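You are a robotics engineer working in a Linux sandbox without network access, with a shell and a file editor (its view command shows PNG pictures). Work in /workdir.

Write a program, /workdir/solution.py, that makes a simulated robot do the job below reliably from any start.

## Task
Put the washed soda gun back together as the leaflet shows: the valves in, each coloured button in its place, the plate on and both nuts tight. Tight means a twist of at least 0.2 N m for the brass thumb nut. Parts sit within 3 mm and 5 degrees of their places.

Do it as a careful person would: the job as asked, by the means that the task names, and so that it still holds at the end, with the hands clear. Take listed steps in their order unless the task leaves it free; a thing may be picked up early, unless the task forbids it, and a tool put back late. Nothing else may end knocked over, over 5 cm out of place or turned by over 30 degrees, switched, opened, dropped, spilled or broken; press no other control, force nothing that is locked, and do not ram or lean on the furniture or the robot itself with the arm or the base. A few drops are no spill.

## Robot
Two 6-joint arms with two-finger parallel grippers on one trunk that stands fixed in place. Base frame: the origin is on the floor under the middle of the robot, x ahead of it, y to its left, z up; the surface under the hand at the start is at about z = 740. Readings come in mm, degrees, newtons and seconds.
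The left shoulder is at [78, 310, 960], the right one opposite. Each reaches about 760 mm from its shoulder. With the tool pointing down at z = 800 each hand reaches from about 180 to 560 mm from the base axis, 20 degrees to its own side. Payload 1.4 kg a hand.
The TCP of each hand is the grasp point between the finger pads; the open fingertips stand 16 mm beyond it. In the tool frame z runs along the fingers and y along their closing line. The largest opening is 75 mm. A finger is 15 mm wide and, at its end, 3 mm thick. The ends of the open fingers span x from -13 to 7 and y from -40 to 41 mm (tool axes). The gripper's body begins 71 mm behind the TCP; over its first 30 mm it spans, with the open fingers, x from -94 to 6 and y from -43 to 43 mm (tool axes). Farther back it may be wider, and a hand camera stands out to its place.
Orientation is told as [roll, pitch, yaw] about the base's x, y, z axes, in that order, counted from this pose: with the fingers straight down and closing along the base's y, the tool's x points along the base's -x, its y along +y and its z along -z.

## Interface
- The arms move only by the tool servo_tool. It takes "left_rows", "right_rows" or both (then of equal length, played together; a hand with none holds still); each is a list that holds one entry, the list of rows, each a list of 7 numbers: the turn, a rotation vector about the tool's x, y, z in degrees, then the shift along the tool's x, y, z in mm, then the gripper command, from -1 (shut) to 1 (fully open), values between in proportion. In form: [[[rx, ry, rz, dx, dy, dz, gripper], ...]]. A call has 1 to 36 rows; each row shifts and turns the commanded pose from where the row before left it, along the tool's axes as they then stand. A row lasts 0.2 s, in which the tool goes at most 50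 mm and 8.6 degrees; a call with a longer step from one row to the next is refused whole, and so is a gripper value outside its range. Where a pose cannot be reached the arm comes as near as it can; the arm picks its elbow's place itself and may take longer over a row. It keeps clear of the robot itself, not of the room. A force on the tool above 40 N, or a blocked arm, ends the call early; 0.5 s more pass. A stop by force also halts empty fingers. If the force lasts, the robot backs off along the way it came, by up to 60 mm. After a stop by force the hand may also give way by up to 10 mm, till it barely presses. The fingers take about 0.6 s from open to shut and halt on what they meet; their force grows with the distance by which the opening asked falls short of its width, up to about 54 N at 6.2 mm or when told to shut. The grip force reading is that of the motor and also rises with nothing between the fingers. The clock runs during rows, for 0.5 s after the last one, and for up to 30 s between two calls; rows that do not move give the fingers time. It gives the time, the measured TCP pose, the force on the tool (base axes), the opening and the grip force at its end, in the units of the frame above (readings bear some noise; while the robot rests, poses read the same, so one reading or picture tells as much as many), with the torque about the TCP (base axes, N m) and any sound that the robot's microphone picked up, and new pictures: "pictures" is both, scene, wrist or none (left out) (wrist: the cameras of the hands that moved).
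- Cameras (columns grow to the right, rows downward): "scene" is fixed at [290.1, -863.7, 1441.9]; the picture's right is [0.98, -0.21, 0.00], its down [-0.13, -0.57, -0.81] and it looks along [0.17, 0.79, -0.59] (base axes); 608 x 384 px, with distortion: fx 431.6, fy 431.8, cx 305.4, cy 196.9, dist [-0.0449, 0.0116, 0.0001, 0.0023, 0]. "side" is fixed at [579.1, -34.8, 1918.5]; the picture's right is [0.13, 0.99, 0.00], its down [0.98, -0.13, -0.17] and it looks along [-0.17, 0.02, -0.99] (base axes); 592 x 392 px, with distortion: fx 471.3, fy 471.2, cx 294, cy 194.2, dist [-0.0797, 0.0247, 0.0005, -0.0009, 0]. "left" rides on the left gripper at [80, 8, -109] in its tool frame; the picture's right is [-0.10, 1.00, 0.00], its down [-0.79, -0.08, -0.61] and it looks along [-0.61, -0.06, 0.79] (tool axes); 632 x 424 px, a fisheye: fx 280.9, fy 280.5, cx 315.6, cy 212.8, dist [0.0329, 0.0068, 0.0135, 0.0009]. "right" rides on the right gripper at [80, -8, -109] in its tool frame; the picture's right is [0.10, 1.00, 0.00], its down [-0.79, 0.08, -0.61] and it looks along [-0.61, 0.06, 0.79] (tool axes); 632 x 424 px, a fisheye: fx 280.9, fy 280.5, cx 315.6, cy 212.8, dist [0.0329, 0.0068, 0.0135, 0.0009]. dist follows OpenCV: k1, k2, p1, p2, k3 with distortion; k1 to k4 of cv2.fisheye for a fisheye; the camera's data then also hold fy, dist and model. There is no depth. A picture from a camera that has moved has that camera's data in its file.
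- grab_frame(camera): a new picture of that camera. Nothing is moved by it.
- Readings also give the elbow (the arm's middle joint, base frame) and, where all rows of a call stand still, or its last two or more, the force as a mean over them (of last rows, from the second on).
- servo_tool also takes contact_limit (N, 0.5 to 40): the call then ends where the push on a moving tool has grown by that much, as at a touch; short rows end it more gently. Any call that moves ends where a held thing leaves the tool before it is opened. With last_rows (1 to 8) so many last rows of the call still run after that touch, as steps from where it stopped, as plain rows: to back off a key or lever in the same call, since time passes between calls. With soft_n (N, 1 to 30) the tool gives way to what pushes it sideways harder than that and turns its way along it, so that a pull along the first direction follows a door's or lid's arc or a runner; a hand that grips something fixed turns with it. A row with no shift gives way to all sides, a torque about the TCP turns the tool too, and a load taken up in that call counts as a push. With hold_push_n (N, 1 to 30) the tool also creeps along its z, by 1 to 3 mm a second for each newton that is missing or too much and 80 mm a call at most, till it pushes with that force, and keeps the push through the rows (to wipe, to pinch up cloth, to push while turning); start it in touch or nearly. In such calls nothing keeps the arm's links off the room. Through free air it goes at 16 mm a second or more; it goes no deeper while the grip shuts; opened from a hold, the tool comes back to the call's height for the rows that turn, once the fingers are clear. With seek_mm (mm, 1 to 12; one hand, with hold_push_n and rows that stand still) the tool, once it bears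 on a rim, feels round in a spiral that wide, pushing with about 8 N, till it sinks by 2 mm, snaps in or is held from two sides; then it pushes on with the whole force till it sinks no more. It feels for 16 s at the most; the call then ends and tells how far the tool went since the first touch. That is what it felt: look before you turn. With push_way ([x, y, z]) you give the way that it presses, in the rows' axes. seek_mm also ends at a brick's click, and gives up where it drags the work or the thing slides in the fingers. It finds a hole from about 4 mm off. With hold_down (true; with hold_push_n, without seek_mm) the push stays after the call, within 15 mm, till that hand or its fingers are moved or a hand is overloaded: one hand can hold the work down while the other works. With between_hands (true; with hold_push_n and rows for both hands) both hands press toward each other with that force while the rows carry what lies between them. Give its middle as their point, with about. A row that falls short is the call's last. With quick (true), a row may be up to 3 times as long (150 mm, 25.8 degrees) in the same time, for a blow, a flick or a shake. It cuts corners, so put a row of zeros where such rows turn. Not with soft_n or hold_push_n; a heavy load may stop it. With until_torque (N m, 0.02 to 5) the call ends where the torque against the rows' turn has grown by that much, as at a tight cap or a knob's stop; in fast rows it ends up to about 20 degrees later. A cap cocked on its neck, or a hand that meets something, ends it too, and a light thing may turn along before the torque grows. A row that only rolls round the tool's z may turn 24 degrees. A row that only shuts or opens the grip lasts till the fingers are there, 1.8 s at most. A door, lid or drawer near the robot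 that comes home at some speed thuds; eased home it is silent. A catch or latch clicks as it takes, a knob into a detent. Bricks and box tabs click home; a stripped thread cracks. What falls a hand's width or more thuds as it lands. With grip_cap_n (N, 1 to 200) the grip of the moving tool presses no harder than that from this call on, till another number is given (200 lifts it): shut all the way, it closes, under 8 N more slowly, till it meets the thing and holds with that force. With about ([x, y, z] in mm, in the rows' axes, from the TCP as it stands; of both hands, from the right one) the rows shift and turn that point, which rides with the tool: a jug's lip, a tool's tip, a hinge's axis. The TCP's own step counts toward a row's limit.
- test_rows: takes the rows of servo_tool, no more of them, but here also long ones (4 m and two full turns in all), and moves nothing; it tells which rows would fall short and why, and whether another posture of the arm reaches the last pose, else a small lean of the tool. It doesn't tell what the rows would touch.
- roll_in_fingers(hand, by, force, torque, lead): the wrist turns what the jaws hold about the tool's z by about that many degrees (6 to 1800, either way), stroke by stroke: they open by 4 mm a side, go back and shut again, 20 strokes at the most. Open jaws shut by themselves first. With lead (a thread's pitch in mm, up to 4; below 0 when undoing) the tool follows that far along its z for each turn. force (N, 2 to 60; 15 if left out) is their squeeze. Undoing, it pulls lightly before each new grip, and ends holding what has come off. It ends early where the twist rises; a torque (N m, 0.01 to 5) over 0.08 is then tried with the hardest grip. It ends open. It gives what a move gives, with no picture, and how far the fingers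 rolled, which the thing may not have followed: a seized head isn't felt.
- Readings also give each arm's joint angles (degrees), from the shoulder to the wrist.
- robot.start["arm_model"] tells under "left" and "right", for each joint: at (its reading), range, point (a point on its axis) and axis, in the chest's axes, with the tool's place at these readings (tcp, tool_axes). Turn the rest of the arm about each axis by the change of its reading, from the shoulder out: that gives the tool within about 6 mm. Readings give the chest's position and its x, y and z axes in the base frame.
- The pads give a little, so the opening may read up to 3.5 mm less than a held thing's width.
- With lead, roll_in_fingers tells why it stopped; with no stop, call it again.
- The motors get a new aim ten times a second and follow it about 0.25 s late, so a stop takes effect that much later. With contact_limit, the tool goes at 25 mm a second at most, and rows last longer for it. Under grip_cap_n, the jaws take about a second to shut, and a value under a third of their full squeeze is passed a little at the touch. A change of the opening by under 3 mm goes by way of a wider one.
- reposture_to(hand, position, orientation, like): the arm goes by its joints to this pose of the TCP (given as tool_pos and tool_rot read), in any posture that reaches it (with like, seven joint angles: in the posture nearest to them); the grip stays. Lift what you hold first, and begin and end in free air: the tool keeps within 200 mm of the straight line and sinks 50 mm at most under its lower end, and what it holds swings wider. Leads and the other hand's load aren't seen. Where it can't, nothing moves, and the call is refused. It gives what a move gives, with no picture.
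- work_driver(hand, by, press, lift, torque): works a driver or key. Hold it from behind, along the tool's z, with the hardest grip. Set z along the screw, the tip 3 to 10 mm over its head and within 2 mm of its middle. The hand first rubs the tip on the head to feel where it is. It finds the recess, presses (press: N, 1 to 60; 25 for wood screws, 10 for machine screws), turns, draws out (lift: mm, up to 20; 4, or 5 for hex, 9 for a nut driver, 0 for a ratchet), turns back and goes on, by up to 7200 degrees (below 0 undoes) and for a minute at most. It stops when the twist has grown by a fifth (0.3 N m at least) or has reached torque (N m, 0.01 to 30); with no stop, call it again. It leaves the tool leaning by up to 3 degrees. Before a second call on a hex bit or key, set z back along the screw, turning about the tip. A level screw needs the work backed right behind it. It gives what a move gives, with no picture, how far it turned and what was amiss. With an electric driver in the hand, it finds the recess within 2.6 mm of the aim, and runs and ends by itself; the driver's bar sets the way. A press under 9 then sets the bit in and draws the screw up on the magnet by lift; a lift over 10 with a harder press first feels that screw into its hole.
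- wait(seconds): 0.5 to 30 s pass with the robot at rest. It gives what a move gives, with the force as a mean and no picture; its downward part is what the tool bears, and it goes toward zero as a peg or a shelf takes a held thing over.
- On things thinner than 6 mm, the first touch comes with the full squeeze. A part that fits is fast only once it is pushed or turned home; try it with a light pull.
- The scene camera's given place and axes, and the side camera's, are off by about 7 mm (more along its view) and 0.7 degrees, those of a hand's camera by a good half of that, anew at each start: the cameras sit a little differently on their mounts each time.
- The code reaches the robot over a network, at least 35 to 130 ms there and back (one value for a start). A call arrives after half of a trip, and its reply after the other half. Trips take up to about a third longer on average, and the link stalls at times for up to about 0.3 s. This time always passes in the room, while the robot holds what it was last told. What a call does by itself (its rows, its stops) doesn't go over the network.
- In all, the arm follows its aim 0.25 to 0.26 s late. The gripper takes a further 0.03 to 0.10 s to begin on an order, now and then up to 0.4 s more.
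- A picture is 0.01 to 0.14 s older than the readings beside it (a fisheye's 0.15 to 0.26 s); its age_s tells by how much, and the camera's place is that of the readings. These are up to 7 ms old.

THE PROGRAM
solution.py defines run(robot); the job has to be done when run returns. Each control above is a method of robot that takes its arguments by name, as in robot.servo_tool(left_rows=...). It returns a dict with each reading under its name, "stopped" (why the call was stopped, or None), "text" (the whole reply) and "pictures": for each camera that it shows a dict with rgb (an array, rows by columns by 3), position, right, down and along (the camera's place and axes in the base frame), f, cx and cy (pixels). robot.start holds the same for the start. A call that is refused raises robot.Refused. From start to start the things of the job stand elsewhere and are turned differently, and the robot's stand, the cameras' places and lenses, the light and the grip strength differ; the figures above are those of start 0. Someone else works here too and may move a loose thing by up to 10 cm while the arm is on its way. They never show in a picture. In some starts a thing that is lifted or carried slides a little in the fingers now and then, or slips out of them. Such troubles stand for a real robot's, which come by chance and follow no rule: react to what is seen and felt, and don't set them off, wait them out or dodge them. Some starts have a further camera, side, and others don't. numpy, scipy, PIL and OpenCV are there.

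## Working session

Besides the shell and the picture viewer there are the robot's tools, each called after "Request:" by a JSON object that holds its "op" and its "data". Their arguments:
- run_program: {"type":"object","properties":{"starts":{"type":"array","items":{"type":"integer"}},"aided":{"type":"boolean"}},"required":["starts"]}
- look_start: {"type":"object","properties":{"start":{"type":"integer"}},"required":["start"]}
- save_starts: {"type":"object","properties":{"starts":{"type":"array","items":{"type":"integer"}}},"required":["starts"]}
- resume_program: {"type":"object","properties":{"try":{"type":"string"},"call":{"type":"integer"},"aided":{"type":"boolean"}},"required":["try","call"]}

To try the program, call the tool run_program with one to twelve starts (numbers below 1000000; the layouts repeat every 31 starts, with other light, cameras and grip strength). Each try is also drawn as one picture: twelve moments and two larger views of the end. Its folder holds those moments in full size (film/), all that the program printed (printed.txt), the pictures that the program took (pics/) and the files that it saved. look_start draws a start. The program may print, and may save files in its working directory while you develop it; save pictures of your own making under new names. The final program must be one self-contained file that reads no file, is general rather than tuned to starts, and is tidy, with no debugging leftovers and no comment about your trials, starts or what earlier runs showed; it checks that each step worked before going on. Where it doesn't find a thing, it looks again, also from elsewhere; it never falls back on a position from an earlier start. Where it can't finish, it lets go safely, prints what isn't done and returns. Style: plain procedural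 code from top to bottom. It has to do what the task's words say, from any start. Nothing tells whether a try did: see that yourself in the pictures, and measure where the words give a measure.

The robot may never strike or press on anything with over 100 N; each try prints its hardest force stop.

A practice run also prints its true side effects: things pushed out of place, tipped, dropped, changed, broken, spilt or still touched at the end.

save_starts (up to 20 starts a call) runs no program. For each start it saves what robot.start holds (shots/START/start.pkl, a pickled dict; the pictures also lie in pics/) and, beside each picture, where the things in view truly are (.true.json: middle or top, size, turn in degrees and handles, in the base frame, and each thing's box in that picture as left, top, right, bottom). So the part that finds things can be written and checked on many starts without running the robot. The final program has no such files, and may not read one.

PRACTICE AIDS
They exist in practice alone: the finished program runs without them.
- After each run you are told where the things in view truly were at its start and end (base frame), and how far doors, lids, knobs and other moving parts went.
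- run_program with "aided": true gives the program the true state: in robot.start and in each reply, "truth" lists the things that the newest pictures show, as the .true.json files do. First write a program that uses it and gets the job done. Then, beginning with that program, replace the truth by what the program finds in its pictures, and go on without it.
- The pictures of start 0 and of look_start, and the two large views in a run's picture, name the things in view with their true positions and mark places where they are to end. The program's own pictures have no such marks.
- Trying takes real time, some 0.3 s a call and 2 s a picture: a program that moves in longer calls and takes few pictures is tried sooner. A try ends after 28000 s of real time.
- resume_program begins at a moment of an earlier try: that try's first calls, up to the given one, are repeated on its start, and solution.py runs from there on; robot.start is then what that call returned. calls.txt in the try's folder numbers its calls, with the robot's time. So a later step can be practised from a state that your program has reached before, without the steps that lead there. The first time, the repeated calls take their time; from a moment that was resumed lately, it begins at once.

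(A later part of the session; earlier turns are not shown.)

```bash
cd /workdir; for r in 026_start6 026_start7 026_start30 026_start24 026_start10 026_start12 026_start23 026_start25 026_start0 026_start19 026_start9; do echo $r; grep -B4 " dragged " runs/$r/log.txt | grep -v "^--\|lower miss" | awk '$5>2 || /dragged/' | sed 's/  */ /g; s/\[ /[/g' | cut -c1-110 | head -4; done; cat dev/o1.py; cd dev; python o1.py
```

```text
026_start6
164/37 . 48 r 54 [485.6 -4.8 868.4] off [98.7 -69.8 -47. ] F [17.9, 6.7, -15.3] Mz -0.07 w 4.9 
168/37 . 49 r 54 [424.2 19.1 871.6] off [37.4 -45.9 -43.7] F [18.5, -0.8, -14.3] Mz 0.01 w 5.1 
171/37 . 50 r 10 [393.3 32.3 874.2] off [40.1 -64.8 -50.1] F [16.2, -3.4, -12.9] Mz -0.03 w 5.1 
171/37 dragged [-158.64 49.96 0. ] of [-173.87 46.59 0. ]
026_start7
276/146 . 58 l 49 [444.6 20. 868.9] off [59.1 58.2 -43.6] F [12.2, -5.7, -12.9] Mz -0.07 w 5.0 
280/146 . 59 l 49 [410. 4.3 870.3] off [24.4 42.5 -42.1] F [12.1, 5.4, -16.4] Mz 0.04 w 5.1 
282/146 . 60 l 10 [377.1 4.8 869.6] off [31.7 32.8 -30.1] F [15.6, 1.7, -14.8] Mz -0.03 w 5.4 
282/146 dragged [-152.76 -32.94 0. ] of [-154.55 -41.41 0. ]
026_start30
261/47 . 95 r 41 [478.9 -67.2 866.5] off [41.1 -55.5 -46.2] F [13.6, 7.1, -14.3] Mz 0.01 w 5.5 
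263/47 . 96 r 41 [457.8 -52. 869. ] off [19.9 -40.2 -43.7] F [12.7, -4.2, -17.1] Mz 0.01 w 5.0 
265/47 . 97 r 10 [420.4 -62. 868.8] off [19.7 -34.5 -36.9] F [13.3, -3.8, -19.1] Mz -0.05 w 5.1 
265/47 dragged [-129.62 -32.77 0. ] of [-125.57 -33.65 0. ]
026_start24
194/73 . 58 l 46 [419.2 12.1 867.6] off [35.8 -1.3 -24.7] F [3.6, -2.6, -9.0] Mz -0.18 w 5.1 
196/73 . 59 l 46 [394.2 6.6 867.9] off [10.8 -6.7 -24.4] F [10.4, -9.5, -14.9] Mz -0.03 w 5.2 
198/73 . 60 l 7 [350. -18.9 869.7] off [-6.4 31.5 -45.4] F [6.1, -2.4, -12.1] Mz 0.02 w 5.1 
198/73 dragged [-171.71 -26.25 0. ] of [-150. 0. 0.]
026_start10
220/47 . 69 l 41 [412.3 42.4 865.8] off [25.2 85.6 -49.7] F [8.5, -3.1, -10.5] Mz -0.02 w 5.5 
222/47 . 70 l 41 [377.2 -5.6 867.4] off [-9.9 37.6 -48. ] F [0.4, 5.2, -15.5] Mz 0.07 w 5.5 
222/47 dragged [-112.9 -91.25 0. ] of [-112.58 -65. 0. ]
026_start12
209/51 . 69 r 46 [393.1 30.3 870.3] off [33.8 -40.2 -44.5] F [0.2, -4.5, -14.0] Mz -0.05 w 4.9 
212/51 . 70 r 46 [373.6 31.2 871.8] off [14.3 -39.3 -43. ] F [4.2, -7.4, -13.4] Mz 0.0 w 5.4 
212/51 dragged [-130.76 59.57 0. ] of [-144.89 38.82 0. ]
026_start23
173/38 . 49 l 51 [470.9 -51.9 870.2] off [-4.9 62.2 -86.8] F [7.8, 2.7, -8.2] Mz -0.13 w 5.4 
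177/38 . 50 l 51 [441.2 -64.3 870. ] off [-34.6 49.8 -86.9] F [-5.4, 6.9, -10.9] Mz 0.04 w 5.1 
178/38 . 51 l 5 [420. -68.4 872.8] off [18.9 60.3 -49.8] F [8.4, 2.1, -6.0] Mz 0.03 w 5.1 
178/38 dragged [-152.78 -84.41 0. ] of [-147.22 -85. 0. ]
026_start25
269/118 . 65 l 69 [481.5 -0.7 867.2] off [115. 112.2 -57.5] F [0.6, -2.3, -10.4] Mz -0.07 w 5.2 
276/118 . 66 l 69 [363.1 -70.1 866.8] off [-3.4 42.9 -57.9] F [1.8, 5.2, -15.5] Mz 0.04 w 5.2 
276/118 dragged [-203.5 -121.78 0. ] of [-207.85 -120. 0. ]
314/124 . 78 r 9 [370.7 -72.4 862.6] off [-0.1 2.5 5.2] F [-0.7, 0.0, -0.1] Mz -0.04 w 22.6 
026_start0
221/63 . 71 l 37 [408.1 15.4 875.1] off [0.5 52.9 -43.2] F [-0.4, 10.4, -13.0] Mz -0.13 w 5.2 
222/63 . 72 l 37 [407.9 15.1 875.5] off [0.3 52.6 -42.8] F [3.0, 9.2, -10.9] Mz -0.16 w 5.2 
224/63 . 73 l 7 [372.2 27.9 876.8] off [34.8 27.1 -12.6] F [8.4, 5.2, -5.7] Mz -0.06 w 5.2 
224/63 dragged [-116.78 -10.32 0. ] of [-106.25 -28.47 0. ]
026_start19
190/42 . 59 l 9 [524.6 35.9 863.9] off [2.1 2.4 8.3] F [0.7, -0.3, -0.2] Mz -0.01 w 22.4 
197/42 . 61 l 29 [478.2 100.7 868.5] off [-11.1 12. -37.7] F [4.8, -0.7, -8.2] Mz -0.03 w 5.1 
197/42 dragged [-46.26 65.31 0. ] of [-56.57 56.57 0. ]
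026_start9
522/198 . 120 l 10 [509.3 53.4 865.1] off [-2.7 -1.3 11.4] F [-0.1, 0.3, 1.1] Mz -0.01 w 22.0 
530/198 . 122 l 34 [407.7 112.5 866.5] off [-17.7 5.2 -26.7] F [0.7, -0.7, -11.0] Mz -0.02 w 4.9 
530/198 dragged [-101.41 54.37 0. ] of [-86.6 50. 0. ]
760/242 . 205 l 9 [511. 153.2 860.8] off [-4.3 0.7 8.5] F [-0.8, 0.2, 2.4] Mz -0.04 w 21.9 
from p2 import *
for s in range(31):
    world(s); T=tt.truth(s); g=[t for t in T if 'body' in t['name']][0]
    c=(place_on(job.gun,[[-98,45,0],[-98,-45,0],[148,45,0],[148,-45,0]])-job.board['p'])@job.board['R']
    st=place_on(job.gun,STUDS)
    print(s,'gun',job.gun['p'][:2].round(),'yaw',g['yaw'],'z',g['centre'][2],'tilt',g['tilt'],'board',job.board['p'][:2].round(),round(bearing(job.board['R'][:,0])),'nose over',(c[:2,1]-150).round(),'hose over',(c[2:,1]-150).round(),'reach',from_shoulders(job.gun['p']).round(),'studs',from_shoulders(st).min(0).round())
0 gun [488.  89.] yaw -90.0 z 805.0 tilt 0 board [423.  66.] -90 nose over [ -40. -130.] hose over [ -40. -130.] reach [477. 578.] studs [455. 506.]
1 gun [548.  -9.] yaw 100.0 z 805.0 tilt 0 board [470.   5.] -90 nose over [-100.  -11.] hose over [-143.  -54.] reach [577. 568.] studs [550. 540.]
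2 gun [535. 179.] yaw -90.0 z 805.0 tilt 0 board [470. 155.] -90 nose over [ -40. -130.] hose over [ -40. -130.] reach [490. 675.] studs [479. 508.]
3 gun [585.  79.] yaw -90.0 z 805.0 tilt 0 board [520.  55.] -90 nose over [ -40. -130.] hose over [ -40. -130.] reach [570. 648.] studs [550. 595.]
4 gun [585.  29.] yaw -90.0 z 805.0 tilt 0 board [520.   5.] -90 nose over [ -40. -130.] hose over [ -40. -130.] reach [591. 620.] studs [567. 591.]
5 gun [525.  -6.] yaw -89.0 z 805.0 tilt 0 board [462. -30.] -89 nose over [ -42. -132.] hose over [ -42. -132.] reach [556. 550.] studs [526. 522.]
6 gun [616. -16.] yaw -174.0 z 804.0 tilt 1 board [513.   7.] -90 nose over [55. 46.] hose over [-190. -199.] reach [640. 624.] studs [679. 570.]
7 gun [576.  33.] yaw 5.0 z 803.0 tilt 1 board [456.   5.] -91 nose over [-133. -124.] hose over [112. 121.] reach [581. 614.] studs [533. 631.]
8 gun [535.  29.] yaw -90.0 z 805.0 tilt 0 board [470.   5.] -90 nose over [ -40. -130.] hose over [ -40. -130.] reach [547. 578.] studs [521. 547.]
9 gun [541. 161.] yaw -174.0 z 804.0 tilt 4 board [370.  55.] -90 nose over [123. 114.] hose over [-122. -131.] reach [501. 666.] studs [555. 447.]
10 gun [551.  69.] yaw -12.0 z 804.0 tilt 1 board [470.  55.] -90 nose over [-156. -175.] hose over [85. 66.] reach [542. 614.] studs [486. 599.]
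11 gun [549.  43.] yaw 93.0 z 805.0 tilt 3 board [420.  55.] -90 nose over [-60.  29.] hose over [-73.  17.] reach [553. 598.] studs [569. 525.]
12 gun [564.  -2.] yaw 20.0 z 802.0 tilt 3 board [420.   5.] -90 nose over [-114.  -83.] hose over [117. 148.] reach [587. 585.] studs [528. 625.]
13 gun [535. -21.] yaw -90.0 z 805.0 tilt 0 board [470. -45.] -90 nose over [ -40. -130.] hose over [ -40. -130.] reach [573. 551.] studs [543. 524.]
14 gun [485. 129.] yaw -90.0 z 805.0 tilt 0 board [420. 105.] -90 nose over [ -40. -130.] hose over [ -40. -130.] reach [458. 604.] studs [440. 483.]
15 gun [535.  29.] yaw -90.0 z 805.0 tilt 0 board [470.   5.] -90 nose over [ -40. -130.] hose over [ -40. -130.] reach [547. 578.] studs [521. 547.]
16 gun [488.  99.] yaw -74.0 z 805.0 tilt 0 board [370.  55.] -90 nose over [ -16. -102.] hose over [ 52. -35.] reach [473. 585.] studs [437. 513.]
17 gun [490. -47.] yaw -84.0 z 805.0 tilt 0 board [460. -47.] -90 nose over [ -85. -175.] hose over [ -59. -149.] reach [553. 499.] studs [514. 478.]
18 gun [485. -21.] yaw -90.0 z 805.0 tilt 0 board [420. -45.] -90 nose over [ -40. -130.] hose over [ -40. -130.] reach [533. 508.] studs [500. 479.]
19 gun [602.  30.] yaw -1.0 z 803.0 tilt 1 board [470.   5.] -90 nose over [-115. -117.] hose over [131. 129.] reach [605. 635.] studs [554. 658.]
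20 gun [531.   4.] yaw 92.0 z 805.0 tilt 0 board [470.  55.] -90 nose over [-131.  -41.] hose over [-139.  -49.] reach [556. 561.] studs [533. 526.]
21 gun [578. -46.] yaw -89.0 z 805.0 tilt 0 board [513. -72.] -89 nose over [ -40. -130.] hose over [ -40. -130.] reach [623. 577.] studs [591. 554.]
22 gun [485. -71.] yaw -90.0 z 805.0 tilt 0 board [420. -95.] -90 nose over [ -40. -130.] hose over [ -40. -130.] reach [564. 483.] studs [513. 458.]
23 gun [541.  66.] yaw 134.0 z 803.0 tilt 4 board [370.  55.] -90 nose over [ 57. 122.] hose over [-114.  -49.] reach [535. 605.] studs [590. 481.]
24 gun [595.  -4.] yaw -4.0 z 803.0 tilt 1 board [470.  55.] -90 nose over [-120. -126.] hose over [126. 120.] reach [615. 611.] studs [564. 661.]
25 gun [622.  25.] yaw -27.0 z 804.0 tilt 1 board [520.   5.] -90 nose over [-115. -156.] hose over [104.  63.] reach [626. 649.] studs [568. 682.]
26 gun [501.  90.] yaw -92.0 z 805.0 tilt 0 board [469.  55.] -90 nose over [ -70. -160.] hose over [ -78. -168.] reach [488. 589.] studs [468. 514.]
27 gun [ 597. -102.] yaw 86.0 z 805.0 tilt 0 board [470. -95.] -90 nose over [-75.  15.] hose over [-57.  32.] reach [671. 573.] studs [551. 599.]
28 gun [485.  29.] yaw -90.0 z 805.0 tilt 0 board [420.   5.] -90 nose over [ -40. -130.] hose over [ -40. -130.] reach [504. 537.] studs [475. 504.]
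29 gun [ 561. -194.] yaw 122.0 z 804.0 tilt 1 board [435.  88.] -45 nose over [-326. -239.] hose over [-271. -183.] reach [703. 512.] studs [535. 495.]
30 gun [598. -42.] yaw 167.0 z 804.0 tilt 1 board [470.   5.] -90 nose over [64. 84.] hose over [-176. -156.] reach [638. 597.] studs [643. 553.]
```

```bash
cd /workdir && ls && wc -l src/*.py && cat build.sh && cat src/a_geometry.py
```

```text
__pycache__
build.sh
dev
lg
lst.py
mont.py
pics
runs
shots
solution.py
src
start0
v
  250 src/a_geometry.py
  304 src/b_vision.py
  218 src/c_parts.py
  200 src/d_motion.py
  253 src/e_plan.py
  639 src/f_steps.py
 1864 total
#!/bin/bash
# build.sh [final | extra dev files...]
cd /workdir
if [ "$1" = final ]; then cat src/[a-f]_*.py | grep -v '#DEV$' > solution.py
else cat src/[a-f]_*.py dev/hook.py "$@" > solution.py; fi
python -c "import ast;ast.parse(open('solution.py').read())" && wc -l solution.py
"""Puts the soda gun together: valves, coloured buttons, plate and two thumb nuts.

Lengths are in mm, angles in degrees, forces in N. A thing is a dict with its kind, its
place p and its axes R in the base frame; the z axis of a small part runs from foot to top.
"""
from types import SimpleNamespace

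import cv2
import numpy as np
from scipy.fft import fft2, ifft2
from scipy.ndimage import grey_dilation
from scipy.optimize import linear_sum_assignment
from scipy.spatial.transform import Rotation

X, Y, Z = np.eye(3)
TABLE, BOARD, GUN_TOP = 740.0, 750.0, 838.0

# The arms: first joint, link lengths, the TCP as seen from the wrist, stiffness in N m per degree.
SHOULDER = {'left': np.array([60.0, 300.0, 960.0]), 'right': np.array([60.0, -300.0, 960.0])}
HANDS = list(SHOULDER)
UPPER_ARM, FOREARM, WRIST, FOREARM_BEND = 264.0, 252.3, 73.9, 13.77
WRIST_TO_TCP = np.array([44.4, 0.0, 166.2])
FINGERS_DOWN = np.diag([-1.0, 1.0, -1.0])
STIFFNESS = np.array([1.4, 1.4, 1.4, 0.175, 0.175, 0.175])
# How far the gears of each joint give when upper arm, forearm and hand are level, and when the hand points sideways.
SAG = np.array([(0, 0.3, 0, 0, 0, 0), (0, 0.27, 0.06, 0, 0, 0), (0, 0.1, 0, 0.58, 0, 0), (0, 0, 0, 0, -0.85, 0)])
# How a shoulder usually stands off its place, as shift and turn, and how much that and the joints' offsets vary.
STANCE = np.array([0, 0, -0.5, 0, -0.95, 0])
ARM_DOUBT = [[0.4, 0.15, 0.25, 2.2, 1.5, 2.2], [9, 2.5, 1.5, 0.1, 0.22, 0.01]]

# A finger, in slices along the tool's z: z, x of its back edge, y of its inner and outer side. Its front is flat.
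FINGER_FRONT = 6.6
FINGER = np.array([(-71, -94, 4, 24), (-50, -72, 3, 24), (-32, -51.5, 2.2, 16.3), (-20, -38.4, 1.6, 11.25),
                   (-12, -31.8, 1.2, 7.9), (-7, -27.7, 0.95, 6.7), (5, -17.2, 0.4, 4.7), (16.5, -3.5, -0.2, 2.7)])

# The gun as the leaflet shows it, x toward the hose. Ports and colours are in the leaflet's order.
PORTS = np.array([(x, y, 0.0) for y in (14, -14) for x in (-28, 0, 28)])
COLOURS = ['blue', 'brown', 'yellow', 'green', 'red', 'orange']
STUDS = np.array([(-58.0, 0, 0), (58.0, 0, 0)])
GUN_SIDE = [(-98, 12), (-95, 17), (-71, 31), (72, 31), (101, 15.5), (127, 15)]
SEATS = ([dict(kind='valve', name='valve %d' % (k + 1), place=port) for k, port in enumerate(PORTS)]
         + [dict(kind='button', name=colour + ' button', place=port, colour=colour) for port, colour in zip(PORTS, COLOURS)]
         + [dict(kind='plate', name='plate', place=0 * X)]
         + [dict(kind='nut', name='nut %d' % (k + 1), place=stud) for k, stud in enumerate(STUDS)])
RACK_HOLES = np.array([(x, y, 18.0) for y in (35, 85) for x in (-275, -230, -185)])

# Things as upright prisms with round corners: x, y, bottom, top, half length, half width, corner radius.
SOLIDS = {kind: np.array(rows, float) for kind, rows in {
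    'valve': [(0, 0, -13.5, 3.5, 4, 4, 4), (0, 0, 3.5, 13.5, 6, 6, 6)],
    'button': [(0, 0, -8.5, -7, 10.5, 10.5, 10.5), (0, 0, -7, 8, 8.45, 8.45, 8.45)],
    'nut': [(0, 0, -11, -0.7, 6.1, 6.1, 6.1), (0, 0, -0.7, 11, 12.6, 12.6, 12.6)],
    'plate': [(0, 0, -2.5, 2.5, 69, 29, 9)],
    'board': [(0, 0, -10, 0, 330, 150, 14), (-230, 60, 0, 18, 62, 42, 6), (-150, -70, 0, 9, 36, 22, 8)],
    'gun': [(0, 0, -27, 0, 98, 31, 30), (110, 0, -27, 0, 46, 15, 4), (25, 0, -87, -82, 123, 45, 1),
            (-50, 0, -82, -12, 8, 37, 1), (110, 0, -82, -8, 8, 22, 1), (-80, 0, -65, -27, 14, 14, 14),
            (-58, 0, 0, 23, 3, 3, 3), (58, 0, 0, 23, 3, 3, 3), (-58, 0, 0, 4, 6, 6, 6), (58, 0, 0, 4, 6, 6, 6)],
    'leaflet': [(0, 0, -40, 0, 210, 149, 1)],
    'wall': [(0, 0, -100, 900, 200, 900, 1)],
    'robot': [(0, 0, -900, -25, 152, 440, 5), (60, 300, -100, 130, 85, 85, 85), (60, -300, -100, 130, 85, 85, 85)],
}.items()}
RADIUS = {'valve': 15, 'button': 14, 'nut': 17, 'plate': 75, 'board': 365, 'gun': 180, 'leaflet': 260, 'wall': 1300, 'robot': 520}

# Rims that show on the small parts: radius, height, weight.
RIMS = {
    'valve': [(3.0, -13.3, .3), (4.25, -9.3, .8), (4.25, -8.1, .5), (4.25, -2.15, .8), (4.25, -1.15, .5),
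              (5.9, 3.5, .7), (5.8, 13.3, 1)],
    'button': [(10.5, -8.4, 1), (10.5, -7, .7), (8.35, 7.8, 1), (6.7, -8.5, 1.3)],
    'nut': [(6.2, -11, 1), (12.5, -0.5, .8), (12.4, 10.9, 1), (3.1, 11, 2), (3.1, -11, 2)],
}

job = SimpleNamespace()


class Trouble(Exception):
    """A step did not go as it should."""


# ---------------------------------------------------------------- geometry

def length(v):
    return np.sqrt((np.asarray(v) ** 2).sum(-1))


def unit(v):
    return v / (length(v)[..., None] + 1e-12)


def turn(v):
    """Rotation matrices of rotation vectors."""
    v = np.array(v, float)
    return Rotation.from_rotvec(v.reshape(-1, 3), degrees=True).as_matrix().reshape(v.shape[:-1] + (3, 3))


def turn_of(R):
    return Rotation.from_matrix(R).as_rotvec(degrees=True)


def about(axis, angle):
    return turn(np.multiply.outer(angle, axis))


def swing(a, b):
    """The shortest rotation that takes direction a to direction b."""
    normal = np.cross(a, b)
    return about(unit(normal + 1e-9 * Y), np.degrees(np.arctan2(length(normal), (a * b).sum(-1))))


def rotated(R, v):
    return (R @ np.asarray(v)[..., None])[..., 0]


def combinations(*ranges):
    return [values.ravel() for values in np.meshgrid(*ranges, indexing='ij')]


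def bearing(v):
    return np.degrees(np.arctan2(v[..., 1], v[..., 0]))


def angle_between(a, b):
    return np.degrees(np.arccos(np.clip((unit(a) * unit(b)).sum(-1), -1, 1)))


def attitude(heading, lean, side=0.0):
    """Tool axes with the fingers leaning from straight down toward the heading."""
    return about(Z, heading) @ about(X, side) @ about(Y, -np.asarray(lean)) @ FINGERS_DOWN


def arm_pose(joints):
    """The tool's place and axes as seen from the shoulder."""
    base, shoulder, elbow, flex, side, roll = np.moveaxis(joints, -1, 0)
    R = about(Z, base) @ about(Y, shoulder + elbow + flex - 180) @ about(X, side) @ FINGERS_DOWN @ about(Z, roll)
    slopes = np.radians(np.stack([shoulder, shoulder + elbow - FOREARM_BEND, shoulder + elbow + flex], -1))
    out, up = 20 + np.sin(slopes) @ [UPPER_ARM, FOREARM, WRIST], np.cos(slopes) @ [UPPER_ARM, FOREARM, WRIST]
    wrist = np.stack([out * np.cos(np.radians(base)), out * np.sin(np.radians(base)), up], -1)
    return wrist + R @ WRIST_TO_TCP, R


def arm_joints(p, R):
    """Joint angles for tool poses seen from the shoulder, and how far (mm or degrees) they are from the arm's limits."""
    wrist = p - R @ WRIST_TO_TCP
    base = bearing(wrist)
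    local = about(Z, -base) @ R
    side = np.degrees(np.arcsin(np.clip(local[..., 1, 2], -1, 1)))
    pitch = np.arctan2(local[..., 0, 2], -local[..., 2, 2])
    roll = np.degrees(np.arctan2(local[..., 1, 0], local[..., 1, 1]))
    out = length(wrist[..., :2]) - 20 - WRIST * np.sin(pitch)
    up = wrist[..., 2] + WRIST * np.cos(pitch)
    span = np.hypot(out, up)
    bend = np.arccos(np.clip((span ** 2 - UPPER_ARM ** 2 - FOREARM ** 2) / (2 * UPPER_ARM * FOREARM), -1, 1))
    shoulder = np.degrees(np.arctan2(out, up) - np.arctan2(FOREARM * np.sin(bend), UPPER_ARM + FOREARM * np.cos(bend)))
    elbow = np.degrees(bend) + FOREARM_BEND
    flex = 180 - np.degrees(pitch) - shoulder - elbow
    room = np.min([UPPER_ARM + FOREARM - span, 118 - shoulder, shoulder + 88, 175 - elbow,
                   88 - abs(flex), 88 - abs(side), 118 - abs(roll)], axis=0)
    return np.stack([base, shoulder, elbow, flex, side, roll], -1), room


def shoulder_of(hand):
    stance = STANCE + job.errors[hand][1]
    return SHOULDER[hand] + stance[:3], turn(stance[3:])


def tool_pose(hand, joints):
    (place, axes), (p, R) = shoulder_of(hand), arm_pose(joints)
    return place + p @ axes.T, axes @ R


def joints_at(hand, p, R):
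    place, axes = shoulder_of(hand)
    return arm_joints((p - place) @ axes, axes.T @ R)


def read_joints(reply, hand):
    roll, pitch, yaw = reply[hand + '_tool_rot']
    R = about(Z, yaw) @ about(Y, pitch) @ about(X, roll) @ FINGERS_DOWN
    return arm_joints(reply[hand + '_tool_pos'] - SHOULDER[hand], R)[0]


def joint_errors(hand, joints):
    """By how much the joints truly stand beyond what the motors read."""
    slopes = np.concatenate([np.cumsum(joints[..., 1:4], -1) - [0, FOREARM_BEND, 0], joints[..., 4:5]], -1)
    return job.errors[hand][0] + np.sin(np.radians(slopes)) @ SAG


def new_thing(kind, p, R):
    return dict(kind=kind, p=np.array(p, float), R=R, riders=[])


def place_on(thing, local):
    return thing['p'] + np.asarray(local) @ thing['R'].T


def shift_thing(thing, shift, rotation):
    """Moves a thing, and all that is seated on it, and turns it about its own place."""
    centre = thing['p']
    for one in [thing] + thing['riders']:
        one['p'], one['R'] = centre + shift + rotation @ (one['p'] - centre), rotation @ one['R']


def outside(solids, local):
    """Signed distances of points, given from the middle of each prism, to these prisms."""
    flat = np.abs(local[..., :2]) - solids[:, 4:6] + solids[:, 6:]
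    across = length(np.maximum(flat, 0)) + np.minimum(flat.max(-1), 0) - solids[:, 6]
    along = np.abs(local[..., 2]) - (solids[:, 3] - solids[:, 2]) / 2
    return np.hypot(np.maximum(across, 0), np.maximum(along, 0)) + np.minimum(np.maximum(across, along), 0)


def from_solids(thing, points):
    solids = SOLIDS[thing['kind']]
    middles = np.c_[solids[:, :2], solids[:, 2:4].mean(1)]
    return solids, ((points - thing['p']) @ thing['R'])[..., None, :] - middles


def distance_to(thing, points):
    return outside(*from_solids(thing, points)).min(-1)


def hidden_by(thing, points, eye):
    """Tells for each point whether the thing stands between it and the eye."""
    solids, start = from_solids(thing, points)
    way = ((eye - points) @ thing['R'])[:, None] + 1e-9
    half = np.c_[solids[:, 4:6], (solids[:, 3] - solids[:, 2]) / 2] - 0.3
    middle, span = -start / way, half / np.abs(way)
    enter, leave = np.maximum((middle - span).max(-1), 0), np.minimum((middle + span).min(-1), 1)
    point, solid = crossed = np.nonzero(enter < leave)
    within = enter[crossed] + (leave - enter)[crossed] * np.array([[0.1], [0.5], [0.9]])
    hidden = np.zeros(len(points), bool)
    hidden[point[outside(solids[solid], start[crossed] + within[..., None] * way[point, 0]).min(0) < -0.3]] = True
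    if thing['kind'] == 'plate':
        faces = start + (middle[..., 2:] + np.multiply.outer([-1, 1], span[..., 2:])) * way
        hidden &= length((faces - PORTS)[..., :2]).max(0).min(1) > 8
    return hidden


def ground_at(points):
    """Height of the table, or of the highest known face, under these points."""
    ground = np.full(points.shape[:-1], TABLE)
    for thing in (job.board, job.plate, job.gun):
        solids, local = from_solids(thing, points)
        top = points[..., 2:] - local[..., 2] + (solids[:, 3] - solids[:, 2]) / 2
        under = (outside(solids, local * [1, 1, 0]) < 0) & (top < points[..., 2:])
        ground = np.maximum(ground, (top * under).max(-1))
    return ground


def resting_height(kind, axis):
    """How high the middle of a small part with this axis is over its lowest point."""
    solids = SOLIDS[kind]
    return (solids[:, 4:5] * length(axis[:2]) - solids[:, 2:4] * axis[2]).max()
```

```bash
cd /workdir && cat src/d_motion.py
```

```text
# ---------------------------------------------------------------- moving the arms

# Friction holds each joint this far behind its command; a small swing to one side first makes that repeatable.
PLAY = np.array([0.2, 0.6, 0.45, 0.35, 0.25, 0.3])
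UNSTICK = np.array([0.9, -2.5, -1.2, 1.2, 1.5, 1.5])
PARKED = {'left': np.array([20.0, 5, 90, 82, 0, 0]), 'right': np.array([-25.0, 5, 90, 82, 0, 0])}
ROBOT = new_thing('robot', 900 * Z, np.eye(3))
RISE = 30.0


def hand_balls(hand, width):
    """The hand as balls in its tool frame: middle, radius and the margin that each should keep."""
    heights = np.array([16.5, 11, 5, -2, -10, -20, -32, -46, -60])
    back, inner, outer = [np.interp(heights, FINGER[:, 0], FINGER[:, k]) for k in (1, 2, 3)]
    balls = [(x, side * (width / 2 + y), z, 0, 1.5 + 0.3 * (16.5 - z))
             for z, far, *ys in zip(heights, back, inner, outer) for side in (1, -1)
             for x in np.linspace(far, FINGER_FRONT, 3) for y in (ys if z > 0 else ys[1:])]
    balls += [(x, y, -86, 15, 22) for x in (-79, -43, -7) for y in (-32, 0, 32)]
    balls += [(-44, 0, z, 36, 22) for z in (-125, -166, -240)]
    return np.array(balls + [(40, 0, -112, 16, 22), (86, 8 if hand == 'left' else -8, -117, 24, 22)])


def obstacles(without=()):
    things = [ROBOT, job.wall, job.board, job.leaflet, job.gun, *job.gun['riders'], *job.loose]
    return [thing for thing in things if not any(thing is one for one in without)]


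def crowding(balls, p, R, things, floor=TABLE):
    """How hemmed in the hand is at these poses: 0 in the open, 1 where it touches."""
    points = p[:, None] + balls[:, :3] @ R.swapaxes(1, 2)
    gaps = points[..., 2] - floor
    for thing in things:
        near = length(points - thing['p']) < RADIUS[thing['kind']] + balls[:, 3:].sum(1)
        wary = 4 * any(thing is part for part in job.loose)
        gaps[near] = np.minimum(gaps[near], distance_to(thing, points[near]) - wary)
    return np.maximum(1 - (gaps - balls[:, 3]) / balls[:, 4], 0).max(1)


def joints_of(hand):
    joints = read_joints(job.reply, hand)
    return joints + joint_errors(hand, joints)


def commanded(hand):
    return job.command[hand] + joint_errors(hand, job.command[hand])


def joints_for(hand, p, R, force=None, at=(0, 0, 0)):
    """Joint angles for a pose; with a force, those at which the soft joints exert it there at a point of the tool."""
    joints = joints_at(hand, p, R)[0]
    if force is None:
        return joints
    nearby, axes = tool_pose(hand, joints + 0.1 * np.eye(6))
    levers = (nearby + axes @ at - p - R @ at) / np.radians(0.1) / 1000
    return joints + levers @ force / STIFFNESS


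def rows_through(hand, corners):
    """Rows that take the arm through these joint angles, rounded as the robot takes them, and where they end."""
    steps, rows = [], []
    for a, b in zip(corners, corners[1:]):
        p, R = arm_pose(np.linspace(a, b, 11))
        pace = max(length(np.diff(p, axis=0)).max() / 40, length(turn_of(R[:-1].swapaxes(1, 2) @ R[1:])).max() / 8)
        steps += list(np.linspace(a, b, int(10 * pace) + 2)[1:])
    at, axes = arm_pose(corners[0])
    for p, R in zip(*arm_pose(np.array(steps))):
        spin, shift = turn_of(axes.T @ R).round(2), ((p - at) @ axes).round(1)
        at, axes = at + axes @ shift, axes @ turn(spin)
        rows.append([*spin.tolist(), *shift.tolist(), job.width[hand] / 37.5 - 1])
    return rows, arm_joints(at, axes)[0]


def follow(hand, path, width=None, picture=False, **limits):
    """Takes the arm through these joint angles; returns a view from where it ends if asked to."""
    job.hand, job.width[hand] = hand, job.width[hand] if width is None else float(np.clip(width, 0, 75))
    path = np.vstack([*path, *path[-1:] * picture])
    rows, end = rows_through(hand, np.vstack([job.command[hand], path - joint_errors(hand, path - joint_errors(hand, path))]))
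    for first in range(0, len(rows), 36):
        pictures = 'wrist' if picture and first + 36 >= len(rows) else 'none'
        try:
            job.reply = job.robot.servo_tool(**{hand + '_rows': [rows[first:first + 36]]}, pictures=pictures, **limits)
            stopped = job.reply['stopped'] or next((key for key in job.reply if 'out of reach' in key), None)
        except job.robot.Refused as refusal:
            stopped = str(refusal)
        said(hand, path[-1], len(rows), stopped)  #DEV
        if stopped:
            job.command[hand], job.lag[hand] = read_joints(job.reply, hand), np.zeros(3)
            raise Trouble(stopped)
    job.command[hand] = end
    return new_view(hand, job.reply) if picture else None


def pose_of(hand):
    return dict(zip('pR', tool_pose(hand, joints_of(hand))))


def set_opening(hand, width):
    follow(hand, [commanded(hand)] * 2, width)


def route(hand, goal):
    """The way to these joint angles that keeps best clear of everything, the load included."""
    balls = hand_balls(hand, job.width[hand])
    if job.held:
        ends = SOLIDS[job.held['kind']][:, 4].max() * np.array([-X, 0 * X, X])
        balls = np.vstack([balls, np.c_[place_on(job.grip, ends), [[30 if job.held is job.plate else 15, 0]] * 3]])
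    balls[:, 4] = 35
    things, start, best = obstacles(), commanded(hand), (np.inf, None)
    higher = [[end - [0, rise, 0, 0, 0, 0] for rise in (0, 8, 18)] + [np.r_[end[0], PARKED[hand][1:4], end[4:]]]
              for end in (start, goal)]

    def cost(a, b):
        steps = np.linspace(a, b, int(np.abs(b - a)[:3].max() / 1.5 + np.abs(b - a)[3:].max() / 6) + 2)
        p, R = tool_pose(hand, steps)
        return (0.02 + crowding(balls, p, R, things, BOARD + 25) ** 4)[1:].sum()

    for first in higher[0]:
        for second in higher[1]:
            total = cost(start, first) + cost(second, goal)
            total += cost(first, second) if total < best[0] else 0
            best = (total, [first, second, goal]) if total < best[0] else best
    return best[1]


def park(hand):
    if np.abs(commanded(hand) - PARKED[hand]).max() > 8:
        follow(hand, route(hand, PARKED[hand]))


def travel(hand, p, R, width=None):
    """Brings the hand to a pose in free air, with the other one out of its way; returns the view from there."""
    park(HANDS[1 - HANDS.index(hand)])
    return follow(hand, route(hand, joints_for(hand, p, R)), width, picture=True)


def line(hand, a, b, R, step, force=None, at=(0, 0, 0)):
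    return [joints_for(hand, p, R, force, at) for p in np.linspace(a, b, int(length(b - a) / step) + 2)[1:]]


def descent(hand, p, R, rise=RISE):
    """A way down to a pose on which each joint ends by moving the same way every time, and so lags alike."""
    p = p + job.lag[hand]
    path = np.array([joints_for(hand, p + rise * Z, R)] + line(hand, p + rise * Z, p, R, 7.6))
    path[:, 1] -= np.linspace(1, 0, len(path)) * max(0, path[0, 1] - path[-1, 1] + 2.5)
    return list(np.vstack([path[0], [path[0] + UNSTICK] * 2, path[0], path]) - np.sign(UNSTICK) * PLAY)


def learn_lag(hand, miss):
    job.lag[hand] = np.clip(job.lag[hand] + 0.35 * np.clip(miss, -4, 4), -6, 6)


def lower(hand, p, R, leeway=1.5, rise=RISE):
    """Comes down to a pose in free air, anew till the arm is within the leeway of its height."""
    for _ in range(4):
        follow(hand, descent(hand, p, R, rise))
        miss = p - pose_of(hand)['p']
        trace('lower miss', miss, 'had', job.lag[hand])  #DEV
        learn_lag(hand, miss)
        if abs(miss[2]) < leeway and length(miss[:2]) < leeway + 1:
            break


def look(hand):
    """Eases the joints, so that none is about to slip, and takes a picture."""
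    return follow(hand, [joints_of(hand)], picture=True)


def lift(hand, height, picture=True):
    """Goes straight up, or by the shoulder alone where the arm cannot; returns the view from there."""
    path = [joints_of(hand)]
    p, R = tool_pose(hand, path[0])
    for rise in np.linspace(0, height, int(height / 8) + 2)[1:]:
        joints, room = joints_at(hand, p + rise * Z, R)
        path.append(joints if room > 6 else path[-1] - [0, 1.2, 0, 0, 0, 0])
    return follow(hand, [joints + 1.5 * PLAY * np.clip(path[-1] - path[0], -1, 1) for joints in path[1:]], picture=picture)


def look_at(point, distance, earlier=()):
    """Takes a picture of a point from about this far, and from another side than the earlier ones."""
    best = np.inf, None
    heading, lean, up, far = combinations(np.arange(-120, 121, 20), (-15, 5, 25, 45), (0, 18), distance * np.array([1, 1.25, 1.6]))
    R = attitude(heading, lean)
    sight = rotated(R, about(Y, up - 18) @ Z)
    eyes = point - far[:, None] * sight
    cost = 2 * far / distance + ((angle_between(sight, -Z) - 38) / 30) ** 2 + up / 90
    cost += 9 * np.any([hidden_by(thing, eyes, point + offset) for thing in (job.gun, job.leaflet)
                        for offset in (-6 * Z, 12 * X, -12 * X, 12 * Y, -12 * Y)], axis=0)
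    for view in earlier:
        cost += 1.5 * np.exp(-(angle_between(sight, point - view['eye']) / 25) ** 2)
    for hand in HANDS:
        p = eyes - R @ job.mount[hand]['p']
        joints, room = joints_at(hand, p, R)
        total = np.where(room > 8, cost + np.abs(joints - commanded(hand)).max(1) / 150, np.inf)
        balls = hand_balls(hand, 8)
        balls[:, 4] = 30
        total[room > 8] += 30 * crowding(balls, p[room > 8], R[room > 8], obstacles(), BOARD + 15) ** 2
        best = (total.min(), (hand, p[total.argmin()], R[total.argmin()])) if total.min() < best[0] else best
    return travel(*best[1], 8) if best[0] < 22 else None
```

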